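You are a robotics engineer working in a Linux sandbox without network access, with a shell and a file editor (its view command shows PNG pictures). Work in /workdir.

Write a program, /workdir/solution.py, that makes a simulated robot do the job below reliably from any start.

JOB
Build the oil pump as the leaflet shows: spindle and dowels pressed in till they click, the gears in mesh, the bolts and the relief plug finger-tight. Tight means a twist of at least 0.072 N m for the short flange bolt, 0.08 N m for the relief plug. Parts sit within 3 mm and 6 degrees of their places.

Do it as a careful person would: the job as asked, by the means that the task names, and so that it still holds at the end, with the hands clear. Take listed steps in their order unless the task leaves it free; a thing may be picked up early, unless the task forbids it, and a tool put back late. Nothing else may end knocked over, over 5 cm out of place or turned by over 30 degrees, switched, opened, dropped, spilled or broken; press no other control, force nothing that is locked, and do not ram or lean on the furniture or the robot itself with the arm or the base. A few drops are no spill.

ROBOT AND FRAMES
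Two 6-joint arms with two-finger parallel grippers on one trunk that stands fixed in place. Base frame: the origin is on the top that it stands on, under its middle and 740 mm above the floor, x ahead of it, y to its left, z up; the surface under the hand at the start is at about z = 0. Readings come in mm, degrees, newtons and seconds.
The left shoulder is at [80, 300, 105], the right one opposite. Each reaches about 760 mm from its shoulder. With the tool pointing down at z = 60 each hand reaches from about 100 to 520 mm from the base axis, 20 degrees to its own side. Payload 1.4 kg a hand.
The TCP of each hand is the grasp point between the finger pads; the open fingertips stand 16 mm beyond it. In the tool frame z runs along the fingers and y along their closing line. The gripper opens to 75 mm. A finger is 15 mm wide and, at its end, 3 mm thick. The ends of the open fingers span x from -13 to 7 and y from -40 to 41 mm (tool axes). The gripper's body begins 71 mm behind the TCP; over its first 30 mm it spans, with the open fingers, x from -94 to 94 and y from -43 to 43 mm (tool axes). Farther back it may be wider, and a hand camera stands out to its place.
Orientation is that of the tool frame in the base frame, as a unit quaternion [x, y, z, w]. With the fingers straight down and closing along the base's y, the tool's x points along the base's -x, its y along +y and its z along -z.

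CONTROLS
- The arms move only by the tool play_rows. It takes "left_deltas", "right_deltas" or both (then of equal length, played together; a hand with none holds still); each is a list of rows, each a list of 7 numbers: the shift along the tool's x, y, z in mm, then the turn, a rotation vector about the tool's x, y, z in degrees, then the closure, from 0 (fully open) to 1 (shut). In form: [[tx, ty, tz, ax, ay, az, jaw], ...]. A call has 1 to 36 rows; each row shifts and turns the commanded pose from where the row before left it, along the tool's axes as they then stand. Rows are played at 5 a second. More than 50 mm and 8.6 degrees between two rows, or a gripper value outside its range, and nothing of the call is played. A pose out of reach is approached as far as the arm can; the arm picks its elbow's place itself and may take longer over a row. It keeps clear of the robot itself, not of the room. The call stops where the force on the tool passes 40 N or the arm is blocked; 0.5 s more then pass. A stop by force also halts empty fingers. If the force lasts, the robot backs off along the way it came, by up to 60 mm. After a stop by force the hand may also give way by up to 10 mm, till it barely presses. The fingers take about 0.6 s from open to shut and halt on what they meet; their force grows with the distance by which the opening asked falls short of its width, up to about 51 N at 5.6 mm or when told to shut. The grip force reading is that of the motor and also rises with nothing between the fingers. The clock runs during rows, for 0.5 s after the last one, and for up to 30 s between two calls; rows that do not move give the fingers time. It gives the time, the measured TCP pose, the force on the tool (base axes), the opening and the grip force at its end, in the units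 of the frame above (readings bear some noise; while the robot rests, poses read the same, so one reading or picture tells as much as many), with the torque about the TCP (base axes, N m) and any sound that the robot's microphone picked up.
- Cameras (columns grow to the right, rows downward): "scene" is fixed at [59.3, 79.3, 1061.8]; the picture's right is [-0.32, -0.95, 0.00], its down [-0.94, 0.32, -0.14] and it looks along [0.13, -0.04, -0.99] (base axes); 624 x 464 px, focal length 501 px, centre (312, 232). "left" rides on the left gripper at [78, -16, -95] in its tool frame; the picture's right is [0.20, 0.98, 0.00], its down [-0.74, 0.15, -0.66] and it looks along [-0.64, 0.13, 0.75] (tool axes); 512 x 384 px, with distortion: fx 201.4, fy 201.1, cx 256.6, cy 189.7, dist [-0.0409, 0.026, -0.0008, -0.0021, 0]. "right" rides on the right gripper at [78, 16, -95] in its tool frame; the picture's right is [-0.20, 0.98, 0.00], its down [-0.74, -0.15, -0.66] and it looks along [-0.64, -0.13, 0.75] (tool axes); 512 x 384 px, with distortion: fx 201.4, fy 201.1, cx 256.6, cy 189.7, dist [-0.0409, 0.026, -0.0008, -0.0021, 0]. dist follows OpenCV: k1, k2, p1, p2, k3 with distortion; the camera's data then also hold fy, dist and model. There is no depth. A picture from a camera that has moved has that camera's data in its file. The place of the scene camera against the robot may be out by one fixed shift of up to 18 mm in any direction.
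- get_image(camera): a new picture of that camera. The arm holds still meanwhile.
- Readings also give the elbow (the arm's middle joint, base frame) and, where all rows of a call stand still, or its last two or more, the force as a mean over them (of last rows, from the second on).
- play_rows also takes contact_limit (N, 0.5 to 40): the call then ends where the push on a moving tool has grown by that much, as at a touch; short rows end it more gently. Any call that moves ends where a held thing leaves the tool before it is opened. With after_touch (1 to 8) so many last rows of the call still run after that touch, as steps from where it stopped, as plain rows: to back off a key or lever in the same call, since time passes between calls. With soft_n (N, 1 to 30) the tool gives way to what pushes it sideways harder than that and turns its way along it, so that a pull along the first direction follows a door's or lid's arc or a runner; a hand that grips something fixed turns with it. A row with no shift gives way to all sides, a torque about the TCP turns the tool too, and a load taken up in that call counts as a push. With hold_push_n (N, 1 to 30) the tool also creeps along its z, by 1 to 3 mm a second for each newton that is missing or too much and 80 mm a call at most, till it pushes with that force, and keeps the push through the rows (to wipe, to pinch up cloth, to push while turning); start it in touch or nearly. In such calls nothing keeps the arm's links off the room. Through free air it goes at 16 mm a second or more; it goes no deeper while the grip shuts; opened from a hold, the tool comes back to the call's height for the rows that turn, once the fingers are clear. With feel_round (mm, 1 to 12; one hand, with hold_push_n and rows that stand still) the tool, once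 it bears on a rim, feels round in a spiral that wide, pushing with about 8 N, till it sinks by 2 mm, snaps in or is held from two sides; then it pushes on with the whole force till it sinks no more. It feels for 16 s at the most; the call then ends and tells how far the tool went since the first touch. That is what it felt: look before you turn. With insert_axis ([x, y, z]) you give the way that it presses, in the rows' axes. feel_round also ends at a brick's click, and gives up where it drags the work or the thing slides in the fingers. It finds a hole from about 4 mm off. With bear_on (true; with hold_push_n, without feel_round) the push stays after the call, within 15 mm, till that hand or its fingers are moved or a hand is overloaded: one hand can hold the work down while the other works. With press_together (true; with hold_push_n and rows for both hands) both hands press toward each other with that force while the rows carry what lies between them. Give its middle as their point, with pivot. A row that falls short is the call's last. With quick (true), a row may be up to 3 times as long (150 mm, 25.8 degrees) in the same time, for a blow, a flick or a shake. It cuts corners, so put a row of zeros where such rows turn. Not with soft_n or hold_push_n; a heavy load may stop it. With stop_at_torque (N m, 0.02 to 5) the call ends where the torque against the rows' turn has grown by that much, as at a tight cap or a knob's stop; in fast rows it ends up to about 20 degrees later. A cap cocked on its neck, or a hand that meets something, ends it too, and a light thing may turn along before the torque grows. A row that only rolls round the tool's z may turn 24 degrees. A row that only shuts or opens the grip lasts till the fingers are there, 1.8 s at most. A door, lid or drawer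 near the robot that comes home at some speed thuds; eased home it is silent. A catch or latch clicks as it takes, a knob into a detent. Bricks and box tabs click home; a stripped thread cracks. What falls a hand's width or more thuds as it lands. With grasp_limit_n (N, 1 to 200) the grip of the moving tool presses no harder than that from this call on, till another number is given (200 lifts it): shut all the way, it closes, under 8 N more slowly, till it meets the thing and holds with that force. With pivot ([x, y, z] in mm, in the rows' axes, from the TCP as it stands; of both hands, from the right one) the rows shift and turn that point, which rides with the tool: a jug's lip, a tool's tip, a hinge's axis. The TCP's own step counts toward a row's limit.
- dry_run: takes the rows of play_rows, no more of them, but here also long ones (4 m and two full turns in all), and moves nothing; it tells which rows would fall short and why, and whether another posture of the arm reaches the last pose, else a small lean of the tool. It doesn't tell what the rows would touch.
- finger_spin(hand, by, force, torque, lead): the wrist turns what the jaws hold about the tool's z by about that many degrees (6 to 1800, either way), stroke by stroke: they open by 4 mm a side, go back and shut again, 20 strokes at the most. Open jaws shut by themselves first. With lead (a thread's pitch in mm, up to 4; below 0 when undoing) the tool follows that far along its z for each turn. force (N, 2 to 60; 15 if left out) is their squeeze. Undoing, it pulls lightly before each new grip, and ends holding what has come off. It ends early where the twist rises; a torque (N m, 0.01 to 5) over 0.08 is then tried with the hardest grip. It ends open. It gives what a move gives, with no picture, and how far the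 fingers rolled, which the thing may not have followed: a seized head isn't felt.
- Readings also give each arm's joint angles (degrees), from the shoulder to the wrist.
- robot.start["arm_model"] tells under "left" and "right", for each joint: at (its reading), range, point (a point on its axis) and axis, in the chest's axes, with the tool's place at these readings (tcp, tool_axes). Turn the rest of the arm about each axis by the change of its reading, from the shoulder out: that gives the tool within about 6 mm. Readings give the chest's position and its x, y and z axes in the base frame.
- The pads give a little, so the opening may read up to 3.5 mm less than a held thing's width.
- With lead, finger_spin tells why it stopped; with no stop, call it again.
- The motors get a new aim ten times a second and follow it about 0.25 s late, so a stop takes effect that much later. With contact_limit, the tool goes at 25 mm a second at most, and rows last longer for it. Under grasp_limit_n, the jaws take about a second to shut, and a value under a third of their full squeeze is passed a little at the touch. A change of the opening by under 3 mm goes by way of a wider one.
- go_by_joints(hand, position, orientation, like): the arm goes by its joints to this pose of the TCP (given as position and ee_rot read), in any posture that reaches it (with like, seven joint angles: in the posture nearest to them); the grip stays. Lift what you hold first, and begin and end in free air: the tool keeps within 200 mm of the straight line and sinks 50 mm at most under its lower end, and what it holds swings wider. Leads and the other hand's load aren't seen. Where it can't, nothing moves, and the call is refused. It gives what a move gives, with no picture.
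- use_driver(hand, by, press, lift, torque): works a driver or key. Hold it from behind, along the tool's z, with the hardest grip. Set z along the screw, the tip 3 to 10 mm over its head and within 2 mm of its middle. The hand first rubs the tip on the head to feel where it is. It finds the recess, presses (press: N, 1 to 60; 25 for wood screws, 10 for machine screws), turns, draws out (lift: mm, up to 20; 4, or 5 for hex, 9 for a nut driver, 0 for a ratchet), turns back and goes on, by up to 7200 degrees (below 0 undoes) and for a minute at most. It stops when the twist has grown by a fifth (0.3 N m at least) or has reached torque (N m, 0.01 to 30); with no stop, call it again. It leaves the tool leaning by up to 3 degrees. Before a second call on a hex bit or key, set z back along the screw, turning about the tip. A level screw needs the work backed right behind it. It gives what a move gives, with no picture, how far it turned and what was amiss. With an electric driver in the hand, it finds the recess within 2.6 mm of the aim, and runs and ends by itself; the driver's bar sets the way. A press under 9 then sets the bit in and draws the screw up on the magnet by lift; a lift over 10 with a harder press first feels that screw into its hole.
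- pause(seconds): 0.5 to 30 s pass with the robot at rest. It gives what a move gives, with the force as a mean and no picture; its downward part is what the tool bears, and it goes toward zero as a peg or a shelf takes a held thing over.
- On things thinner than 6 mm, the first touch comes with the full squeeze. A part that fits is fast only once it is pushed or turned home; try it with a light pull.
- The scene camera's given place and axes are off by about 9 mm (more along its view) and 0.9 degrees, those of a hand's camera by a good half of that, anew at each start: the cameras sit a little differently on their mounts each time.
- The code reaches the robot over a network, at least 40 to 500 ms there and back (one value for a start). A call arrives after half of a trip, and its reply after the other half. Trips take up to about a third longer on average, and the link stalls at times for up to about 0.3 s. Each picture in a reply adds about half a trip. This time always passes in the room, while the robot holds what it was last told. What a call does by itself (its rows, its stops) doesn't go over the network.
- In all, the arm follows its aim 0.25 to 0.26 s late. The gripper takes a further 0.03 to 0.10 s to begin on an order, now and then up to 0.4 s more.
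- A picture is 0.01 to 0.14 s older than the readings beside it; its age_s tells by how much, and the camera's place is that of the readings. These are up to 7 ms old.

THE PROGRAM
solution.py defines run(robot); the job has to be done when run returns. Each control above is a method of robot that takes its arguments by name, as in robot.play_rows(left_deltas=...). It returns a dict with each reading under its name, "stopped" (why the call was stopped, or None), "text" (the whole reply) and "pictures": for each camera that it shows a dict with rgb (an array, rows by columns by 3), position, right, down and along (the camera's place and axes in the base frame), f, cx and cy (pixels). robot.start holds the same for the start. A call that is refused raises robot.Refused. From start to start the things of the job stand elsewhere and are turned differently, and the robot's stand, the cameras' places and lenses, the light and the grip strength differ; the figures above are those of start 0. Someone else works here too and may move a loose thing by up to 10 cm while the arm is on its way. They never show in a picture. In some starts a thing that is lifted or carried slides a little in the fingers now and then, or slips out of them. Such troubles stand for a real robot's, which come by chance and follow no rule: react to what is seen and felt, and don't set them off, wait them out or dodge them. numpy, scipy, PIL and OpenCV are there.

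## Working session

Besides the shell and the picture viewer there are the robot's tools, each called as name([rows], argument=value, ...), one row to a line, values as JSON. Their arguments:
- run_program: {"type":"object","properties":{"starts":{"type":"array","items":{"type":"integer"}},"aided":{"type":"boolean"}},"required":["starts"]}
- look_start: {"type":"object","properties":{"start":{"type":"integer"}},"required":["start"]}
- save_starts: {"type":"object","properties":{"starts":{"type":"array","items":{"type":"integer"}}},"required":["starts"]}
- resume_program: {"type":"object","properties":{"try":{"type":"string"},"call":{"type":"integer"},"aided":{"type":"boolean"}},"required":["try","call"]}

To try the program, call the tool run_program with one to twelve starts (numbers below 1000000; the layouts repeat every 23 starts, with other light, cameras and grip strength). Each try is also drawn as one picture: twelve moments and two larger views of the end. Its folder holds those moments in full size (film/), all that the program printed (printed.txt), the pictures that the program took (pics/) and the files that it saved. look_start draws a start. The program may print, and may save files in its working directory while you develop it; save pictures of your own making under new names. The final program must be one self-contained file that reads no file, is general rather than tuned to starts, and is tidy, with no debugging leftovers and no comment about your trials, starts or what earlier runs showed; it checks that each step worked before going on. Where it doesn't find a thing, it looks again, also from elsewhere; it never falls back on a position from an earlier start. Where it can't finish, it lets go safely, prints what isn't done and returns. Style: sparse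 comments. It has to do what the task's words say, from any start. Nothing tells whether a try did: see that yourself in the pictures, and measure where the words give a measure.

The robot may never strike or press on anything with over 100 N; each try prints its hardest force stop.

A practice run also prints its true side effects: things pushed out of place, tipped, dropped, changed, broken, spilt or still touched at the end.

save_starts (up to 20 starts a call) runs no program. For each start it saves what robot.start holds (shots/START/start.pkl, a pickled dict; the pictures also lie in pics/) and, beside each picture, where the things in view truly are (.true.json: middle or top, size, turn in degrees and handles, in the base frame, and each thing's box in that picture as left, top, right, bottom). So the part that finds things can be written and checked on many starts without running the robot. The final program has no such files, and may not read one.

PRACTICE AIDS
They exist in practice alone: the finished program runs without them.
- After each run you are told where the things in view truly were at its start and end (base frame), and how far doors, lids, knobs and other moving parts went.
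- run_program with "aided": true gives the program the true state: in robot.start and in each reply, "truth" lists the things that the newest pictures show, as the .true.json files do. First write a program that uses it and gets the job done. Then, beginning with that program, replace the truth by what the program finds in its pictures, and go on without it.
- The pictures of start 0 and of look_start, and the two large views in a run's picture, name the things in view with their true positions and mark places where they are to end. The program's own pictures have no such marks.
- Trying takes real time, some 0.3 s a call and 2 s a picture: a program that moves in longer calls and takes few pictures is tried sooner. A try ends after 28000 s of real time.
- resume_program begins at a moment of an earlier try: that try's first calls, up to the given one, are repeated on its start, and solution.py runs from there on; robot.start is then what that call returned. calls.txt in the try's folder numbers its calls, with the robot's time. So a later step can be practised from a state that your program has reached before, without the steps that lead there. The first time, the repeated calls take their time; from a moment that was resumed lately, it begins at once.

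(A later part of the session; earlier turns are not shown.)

```bash
cd /workdir; ls; wc -l src/*.py
```

```text
G.pkl
V.npy
exp
layouts.pkl
obs.pkl
obs_gamma.pkl
pics
prep0.pkl
prep1.pkl
runs
shots
solution.py
src
src_024
src_026b
src_old
start0
tools
v
   140 src/a_kin.py
    93 src/b_room.py
   245 src/c_view.py
    79 src/d_shapes.py
   127 src/e_calib.py
   149 src/f_arm.py
   221 src/g_parts.py
   479 src/h_bench.py
   183 src/i_rig.py
   259 src/j_plan.py
   409 src/k_job.py
  2384 total
```

```bash
cd /workdir; cat src/k_job.py
```

```text
# ----------------------------------------------------------------- fitting

WIGGLE = np.array([0, 0.7, 1, 0.94, 0.86, 0.77, 0.69, 0.6, 0.51, 0.4, 0.3, 0, 0])
TAPS = np.array([(0, 0, 0), (-1.5, 0, 1), (1.5, 0, -1), (0, 1.3, -2), (0, -1.3, 2), (-3, 0, 0), (3, 0, 0)])


class Descent:
    """Lowers a held part along an upright line; the soft joints limit the force."""

    def __init__(self, arm, pose, height):
        self.arm, self.foot = arm, arm.load.hold[:3, 3]
        self.level = self.meant = shifted(pose, -height * UP)
        self.spin = {DRIVE: 3 * DEG, COVER: 0.8 * DEG}.get(arm.load.kind, 0)

    def at(self, height):
        return shifted(self.level, height * UP)

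    def offset(self):
        return apply(self.arm.pose(), self.foot) - apply(self.level, self.foot)

    def height(self):
        return self.offset()[2]

    def aside(self, pose, shift, turn):
        pivot = apply(pose, self.foot)
        return frame(pivot + shift, rot_z(turn * self.spin)) @ frame(-pivot) @ pose

    def wiggle(self, count):
        """Rubs the part round on what it rests on, the wider the oftener that has been tried."""
        arm, pose, radius = self.arm, self.at(self.height() - 2.5), 3.5 + 0.6 * max(0, count - 1)
        arm.play([arm.aim(self.aside(pose, share * radius * rot_z(1.9 * k + count)[:, 0], share * (count + 1) * math.sin(0.9 * k)), 1.6)
                  for k, share in enumerate(WIGGLE)])
        arm.command = shifted(arm.command, 0.6 * np.clip(self.offset(), -2, 2) * [1, 1, 0])

    def tap(self, count):
        """Lifts the part off what it rests on and sets it down again a little to one side."""
        (x, y, turn), height = TAPS[count], self.height()
        self.level = self.aside(self.meant, rot_z(heading(self.meant)) @ (x, y, 0), turn)
        self.arm.settle(self.at(height + 5), 0.7)
        self.arm.line(self.at(height - 6), 3.4)

    def slide_in(self, step):
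        """A part that is let go on its way only has to get there; the others have to come to rest."""
        rests = step.kind not in (IDLER, PLUNGER)
        height, stalls, taps = self.height() + 2, 0, 0
        for _ in range(45):
            before, height = height, self.height()
            stalls = stalls + 1 if height > before - 1.2 else 0
            if rests and height < step.depth - 6:
                raise Trouble("there is nothing under it")
            if height < step.depth + min(1.2 * stalls, 7 if step.kind is COVER else 3.5) and (stalls or not rests):
                return
            if not stalls:
                self.arm.line(self.at(max(height - 10, step.depth - (9 if rests else 4))), 3.4)
            elif stalls % 2 == 0 and height > step.entry - 5 and taps < len(TAPS):
                self.tap(taps)
                taps += 1
            elif stalls < 9 + taps:
                self.wiggle(stalls - 1 - taps)
            else:
                break
        raise Trouble("it doesn't go in")

    def press_in(self, step):
        arm, snaps = self.arm, self.arm.rig.snaps
        arm.line(self.at(step.entry - 6), 3.4)
        for count in range(len(TAPS)):
            if count:
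                self.tap(count)
            if self.height() > step.entry - 1:
                self.wiggle(1)
            touched = self.height()
            for force in (4, 8, 12, 16, 20, 24):
                if force > 8 and self.height() > max(step.entry - 7.5, touched - 2.8):
                    break
                command = arm.aim(self.at(self.height()), force)
                arm.play(between(arm.command, command, 4) + [command])
                if arm.rig.snaps > snaps:
                    return
                if self.height() < step.depth - 6:
                    raise Trouble("there is nothing under it")
        raise Trouble("it doesn't click home")

    def touch_down(self):
        for _ in range(6):
            before = self.height()
            self.arm.line(self.at(before - 7), 2.4)
            if self.height() > before - 1.2:
                return


class Screwing:
    """Turns a bolt or the plug down with the fingers, stroke by stroke."""

    TIGHT, FIRM = 0.15, 0.115  # torque readings, which hold some 0.03 N m of the wrist's own friction

    def __init__(self, arm, step, seating, body):
        self.arm, self.step, self.handling = arm, step, HANDLING[step.kind]
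        self.first = self.yaw = heading(seating.pose) + math.pi
        self.last, self.turned, self.axis = self.first - seating.swing, 0.0, apply(body, (*step.place, 0))
        self.thread = (step.depth - step.seat) / PITCH[step.kind] * 2 * math.pi

    def tool(self, yaw):
        foot = self.step.seat + (self.step.depth - self.step.seat) * max(0, 1 - self.turned / self.thread)
        return hand_down(self.axis + (foot + self.handling.tips) * UP, yaw) @ frame(-TIP)

    def arc(self, end, pace, force=0.0):
        yaws, self.yaw = np.linspace(self.yaw, end, math.ceil(abs(end - self.yaw) / (pace * DEG) - 1e-6) + 1), end
        return [self.arm.aim(self.tool(yaw), force) for yaw in yaws[1:]]

    def take_back(self, yaw):
        self.arm.play([self.arm.aim(self.tool(self.yaw)), self.handling.release] + self.arc(yaw, 22.5), quick=True)
        miss = apply(self.arm.pose(), TIP) - apply(self.tool(yaw), TIP)
        if length(miss) > 2.6:
            self.arm.settle(self.tool(yaw), 1.5)

    def check_grip(self):
        if self.arm.reading("gripper_force") < 5 or not self.handling.least < self.arm.width() < self.handling.most:
            raise Trouble("the fingers lost its head")

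    def stroke(self, opening, pace, force, **options):
        start = self.yaw
        free = self.arm.play([opening] + self.arc(self.last, pace, force), **options)
        if not free:
            self.yaw += wrap(heading(self.arm.pose()) + math.pi - self.yaw - math.pi / 2) + math.pi / 2
        self.turned += start - self.yaw
        self.check_grip()
        return free

    def run_down(self):
        light = {BOLT: 10, PLUG: 16}[self.step.kind]
        while self.turned < self.thread + 8 * math.pi:
            if self.turned + self.yaw - self.last < self.thread - 100 * DEG:
                self.stroke(light if self.turned else 0, 22.5, 1 if self.turned else 3, quick=True)
            elif not self.stroke(light, 6, 1 if self.turned < self.thread else 3, stop_at_torque=0.12):
                return
            self.take_back(self.first)
        raise Trouble("it doesn't get tight")

    def tighten(self):
        """Turns on by small steps and opens the fingers under load. Tells whether it was tight."""
        square = self.first - (self.first - self.yaw) % FLAT
        self.take_back(square if square - self.last > 45 * DEG else self.first)
        self.arm.settle(self.tool(self.yaw))
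        self.arm.play([0, self.arm.aim(self.tool(self.yaw), 4)])
        self.check_grip()
        torques, firm = [0.0, 0.0], 0
        while self.yaw > self.last and firm < 6 and np.mean(torques[-2:]) < self.TIGHT and len(torques) < 26:
            self.arm.play(self.arc(self.yaw - (2 if torques[-1] > 0.08 else 3.5) * DEG, 4, 4) * 2)
            torques.append(self.arm.reading("wrist_torque")[2])
            firm = firm + 1 if np.mean(torques[-3:]) > self.FIRM else 0
        self.arm.play([self.arm.aim(self.tool(self.yaw), 0.5)] * 2 + [self.handling.release])
        return firm >= 6 or np.mean(torques[-2:]) >= self.TIGHT


# ----------------------------------------------------------------- the job

class Job:
    PATIENCE = 1800  # seconds for one step

    def __init__(self, robot):
        self.rig = Rig(robot)
        self.bench, self.done = self.rig.bench, 0
        self.misfits, self.fallen, self.screwing = 0, False, None

    def build(self):
        self.rig.get_bearings()
        for step in STEPS[self.done:]:
            self.insist(step)
            self.done, self.misfits, self.fallen, self.screwing = self.done + 1, 0, False, None

    def insist(self, step):
        troubles, deadline = 0, self.rig.readings["time_s"] + self.PATIENCE
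        for _ in range(200):
            try:
                self.draw_back()
                return self.fit(step)
            except Detour:
                pass
            except Trouble as trouble:
                print(f"{step.kind.name}: {trouble}")
                troubles += 1
            if troubles == 16 or self.rig.readings["time_s"] > deadline:
                break
        raise Stuck(f"gave up on the {step.kind.name}")

    def draw_back(self):
        for arm in self.rig.arms:
            if arm.load is None and arm.opening < arm.width() + 1 < 70 and arm.reading("gripper_force") > 5:
                arm.let_go(min(75, arm.width() + 14))
            self.rig.rise(arm, 28 if arm.load else 14)

    def holder(self):
        return next((arm for arm in self.rig.arms if arm.load), None)

    def fit(self, step):
        self.rig.find(BODY)
        if self.screwing:
            self.take_head(self.screwing)
        elif not self.holder() and (plan := plan_body_shift(self.rig, STEPS[self.done:])):
            self.shift_body(step, *plan)
            raise Detour("the pump body has been shifted")
        elif self.holder() or self.seek(step):
            self.insert(step, *self.fetch(step))
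        if self.screwing:
            self.screwing.run_down()
            if not self.screwing.tighten():
                raise Trouble("it isn't tight yet")

    def shift_body(self, step, grasp, shift):
        arm, planned = grasp.arm, self.bench.body().pose
        arm.opening = grasp.opening
        self.rig.hover(arm, grasp.pose)
        arm.settle(self.check_body(arm, step, planned) @ inverse(planned) @ grasp.pose)
        arm.play([0])
        start = arm.pose()
        if HANDLING[BODY].least < arm.width() < HANDLING[BODY].most:
            for offset in (20 * UP, 20 * UP + shift, shift):
                arm.line(shifted(start, offset), 4, 2)
        arm.let_go(grasp.opening)
        self.bench.body().spot = Spot(shifted(planned, (arm.pose() - start)[:3, 3] * [1, 1, 0]))
        self.rig.rise(arm, 36)
        self.sight_body(arm, self.rig.look(arm), step)

    def seek(self, step):
        """Finds the part, also after a fall. Tells whether it still has to be put in."""
        bench, kind = self.bench, step.kind
        lodged = bench.body().pose @ frame((*step.place, step.lodged))
        off = math.inf if bench.dropped_at is None else length((bench.dropped_at - lodged[:3, 3])[:2])
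        bench.dropped_at, self.fallen = None, self.fallen or off < math.inf
        if off < 20 and kind not in LAID:
            bench.things.append(Thing(kind, lodged, vague=True))
        for views in self.rig.searches(kind):
            if kind in LAID and off < (8 if kind is PLUNGER else 90) and self.confirm(step, views):
                return False
            if self.fallen and kind in SMALL:
                bench.find_stray(kind, views)
            if off < 90 and bench.missing(kind):
                bench.things.append(Thing(kind, lodged, vague=True))
        return True

    def choose_grasp(self, step, things):
        vague = [thing for thing in things if thing.vague]
        planners = [Planner(self.rig, step, thing) for thing in vague or things]
        for way in [Planner.rough_grasp] if vague else [Planner.direct_grasp, Planner.relay_grasp, Planner.rough_grasp]:
            if grasp := cheapest(map(way, planners)):
                return grasp
        self.bench.forget(planners[0].thing)
        for arm in self.rig.arms:
            arm.barred.clear()
        raise Trouble("no hand can take it where it is")

    def approach(self, step, things):
        grasp = self.choose_grasp(step, things)
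        grasp.arm.opening = grasp.opening
        self.rig.hover(grasp.arm, grasp.pose)
        return grasp

    def pick_up(self, step):
        grasp = self.approach(step, self.bench.all(step.kind))
        if not grasp.thing.vague:
            if self.bench.locate(self.rig.look(grasp.arm), grasp.thing) is None:
                self.bench.forget(grasp.thing)
                raise Trouble("it is no longer where it was")
            grasp = self.approach(step, [grasp.thing])
        _, thing, arm, pose, opening, (kind, _, attitude) = grasp
        if attitude is None:
            least, most = HANDLING[kind].least, HANDLING[kind].most
            arm.settle(pose)
        else:
            least, most = min(HANDLING[kind].least, 15), 72
            arm.settle(backed(pose, 22), 1.5)
            arm.line(pose, 5, 2)
        arm.play([0])
        if not least < arm.width() < most:
            self.bench.forget(thing)
            arm.let_go(opening)
            raise Trouble("the fingers missed it")
        self.bench.things.remove(thing)
        arm.load = Load(kind, squared(inverse(arm.pose()) @ thing.pose)) if attitude is None else pinched(kind, arm.pose(), thing.pose)
        self.misfits = 0
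        self.rig.rise(arm, 28 if thing.vague else 14)
        return arm

    def set_down(self, arm, step):
        planner, sure = Planner(self.rig, step), arm.load.attitude is None
        placing = planner.placing(arm, arm.load)
        if placing is None:
            arm.barred.clear()
            arm.load = pinched(step.kind, hand_down((0, 0, 0), 0), hand_down((0, 0, 0), 0) @ arm.load.hold)
            raise Trouble("there is no place to set it down")
        self.rig.hover(arm, placing.pose)
        meant = placing.pose @ arm.load.hold
        if sure:
            arm.load = self.bench.measure_load(self.rig.look(arm))
        descent = Descent(arm, meant @ inverse(arm.load.hold), 0)
        arm.settle(descent.at(11 if sure else 25), 2)
        arm.line(descent.at(5), 3)
        descent.touch_down()
        if sure:
            self.bench.put(step.kind, arm.pose() @ arm.load.hold)
        else:
            self.bench.lose(step.kind, step.kind.middle(meant))
        arm.let_go(min(75, max(planner.opening, arm.width() + 16)))
        self.rig.rise(arm)

    def fetch(self, step):
        """Gets the part into a hand that can fit it, and looks at both it and the body."""
        arm = self.holder() or self.pick_up(step)
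        planner = Planner(self.rig, step)
        if arm.load.attitude is None and self.misfits < 2 and (seating := planner.seating(arm, arm.load.hold)):
            self.rig.hover(arm, planner.viewpoint(arm, seating.pose))
            view = self.rig.look(arm)
            self.sight_body(arm, view, step)
            arm.load = self.bench.measure_load(view)
            if step.kind is DRIVE:
                self.bench.read_teeth(view, IDLER)
            if seating := Planner(self.rig, step).seating(arm, arm.load.hold):
                return arm, seating
        self.set_down(arm, step)
        raise Detour("it has to be taken anew")

    def sight_body(self, arm, view, step):
        pose = self.bench.locate(view, self.bench.body(), (*step.place, max(step.entry, 34)))
        if pose is None:
            arm.barred.append(arm.pose())
            self.bench.forget(self.bench.body())
            raise Trouble("the pump body isn't where it was")
        return pose

    def check_body(self, arm, step, planned):
        """The body's pose from a last close look, which has to bear out the plan."""
        view = self.rig.look(arm)
        pose = self.sight_body(arm, view, step) if self.bench.share_seen(view, self.bench.body()) > 0.3 else planned
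        if length(apply(pose, (*step.place, 0)) - apply(planned, (*step.place, 0))) > 4:
            raise Detour("the pump body has moved")
        return pose

    def insert(self, step, arm, seating):
        planned = self.bench.body().pose
        self.rig.hover(arm, seating.pose)
        arm.line(shifted(seating.pose, 5 * UP), 12, 2)
        body = self.check_body(arm, step, planned)
        pose = body @ inverse(planned) @ seating.pose
        descent = Descent(arm, pose @ frame((-0.6, 0, 0)), step.entry + 4)
        arm.settle(descent.at(step.entry + 4), 0.8)
        self.misfits += 1
        (descent.press_in if step.kind in PRESSED else descent.slide_in)(step)
        if step.kind in PITCH:
            arm.load, self.screwing = None, Screwing(arm, step, seating, body)
        else:
            arm.let_go(HANDLING[step.kind].release)
        if not self.confirm(step, self.views_of_body(arm)):
            self.bench.lose(step.kind, pose[:3, 3], dropped=True)
            raise Trouble("it isn't in its place")

    def views_of_body(self, arm):
        with contextlib.suppress(Trouble):
            self.rig.rise(arm)
            yield self.rig.look(arm)
            for bearing in (-60, 60, 0):
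                yield from self.rig.view_of(self.bench.body().middle(), bearing * DEG)

    def confirm(self, step, views):
        """Counts a part as fitted. One that neither clicks nor gets tight has to show in its place."""
        self.bench.fitted.append((step.kind, frame((*step.place, step.seat))))
        if step.kind not in LAID or any(self.bench.shows_fitted(view, step.kind) for view in views):
            return True
        self.bench.fitted.pop()
        return False

    def take_head(self, screwing):
        """Gets the fingers back on a bolt or the plug that has been put in."""
        arm, step = screwing.arm, screwing.step
        planned = self.bench.body().pose
        arm.opening, screwing.yaw, screwing.axis = screwing.handling.release, screwing.first, apply(planned, (*step.place, 0))
        self.rig.hover(arm, screwing.tool(screwing.first))
        screwing.axis = apply(self.check_body(arm, step, planned), (*step.place, 0))
        arm.settle(screwing.tool(screwing.first))
        arm.play([0])
        if arm.width() < screwing.handling.least:
            self.screwing = None
            self.bench.fitted.pop()
            self.bench.lose(step.kind, screwing.axis)
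            raise Trouble("it isn't in its hole")

    def finish(self):
        """Sets down what is still held and takes both hands away."""
        for _ in range(6):
            with contextlib.suppress(Trouble):
                self.draw_back()
                if self.holder():
                    self.set_down(self.holder(), STEPS[self.done])
                for arm in sorted(self.rig.arms, key=lambda each: abs(each.pose()[1, 3])):
                    self.rig.park(arm)
                return


def run(robot):
    job = Job(robot)
    for stage in (job.build, job.finish):
        try:
            stage()
        except Exception as error:
            print(f"Stopped: {error}")
    left = [step.kind.name for step in STEPS[job.done:]]
    print("Not fitted: " + ", ".join(left) if left else "The pump is built.")
```

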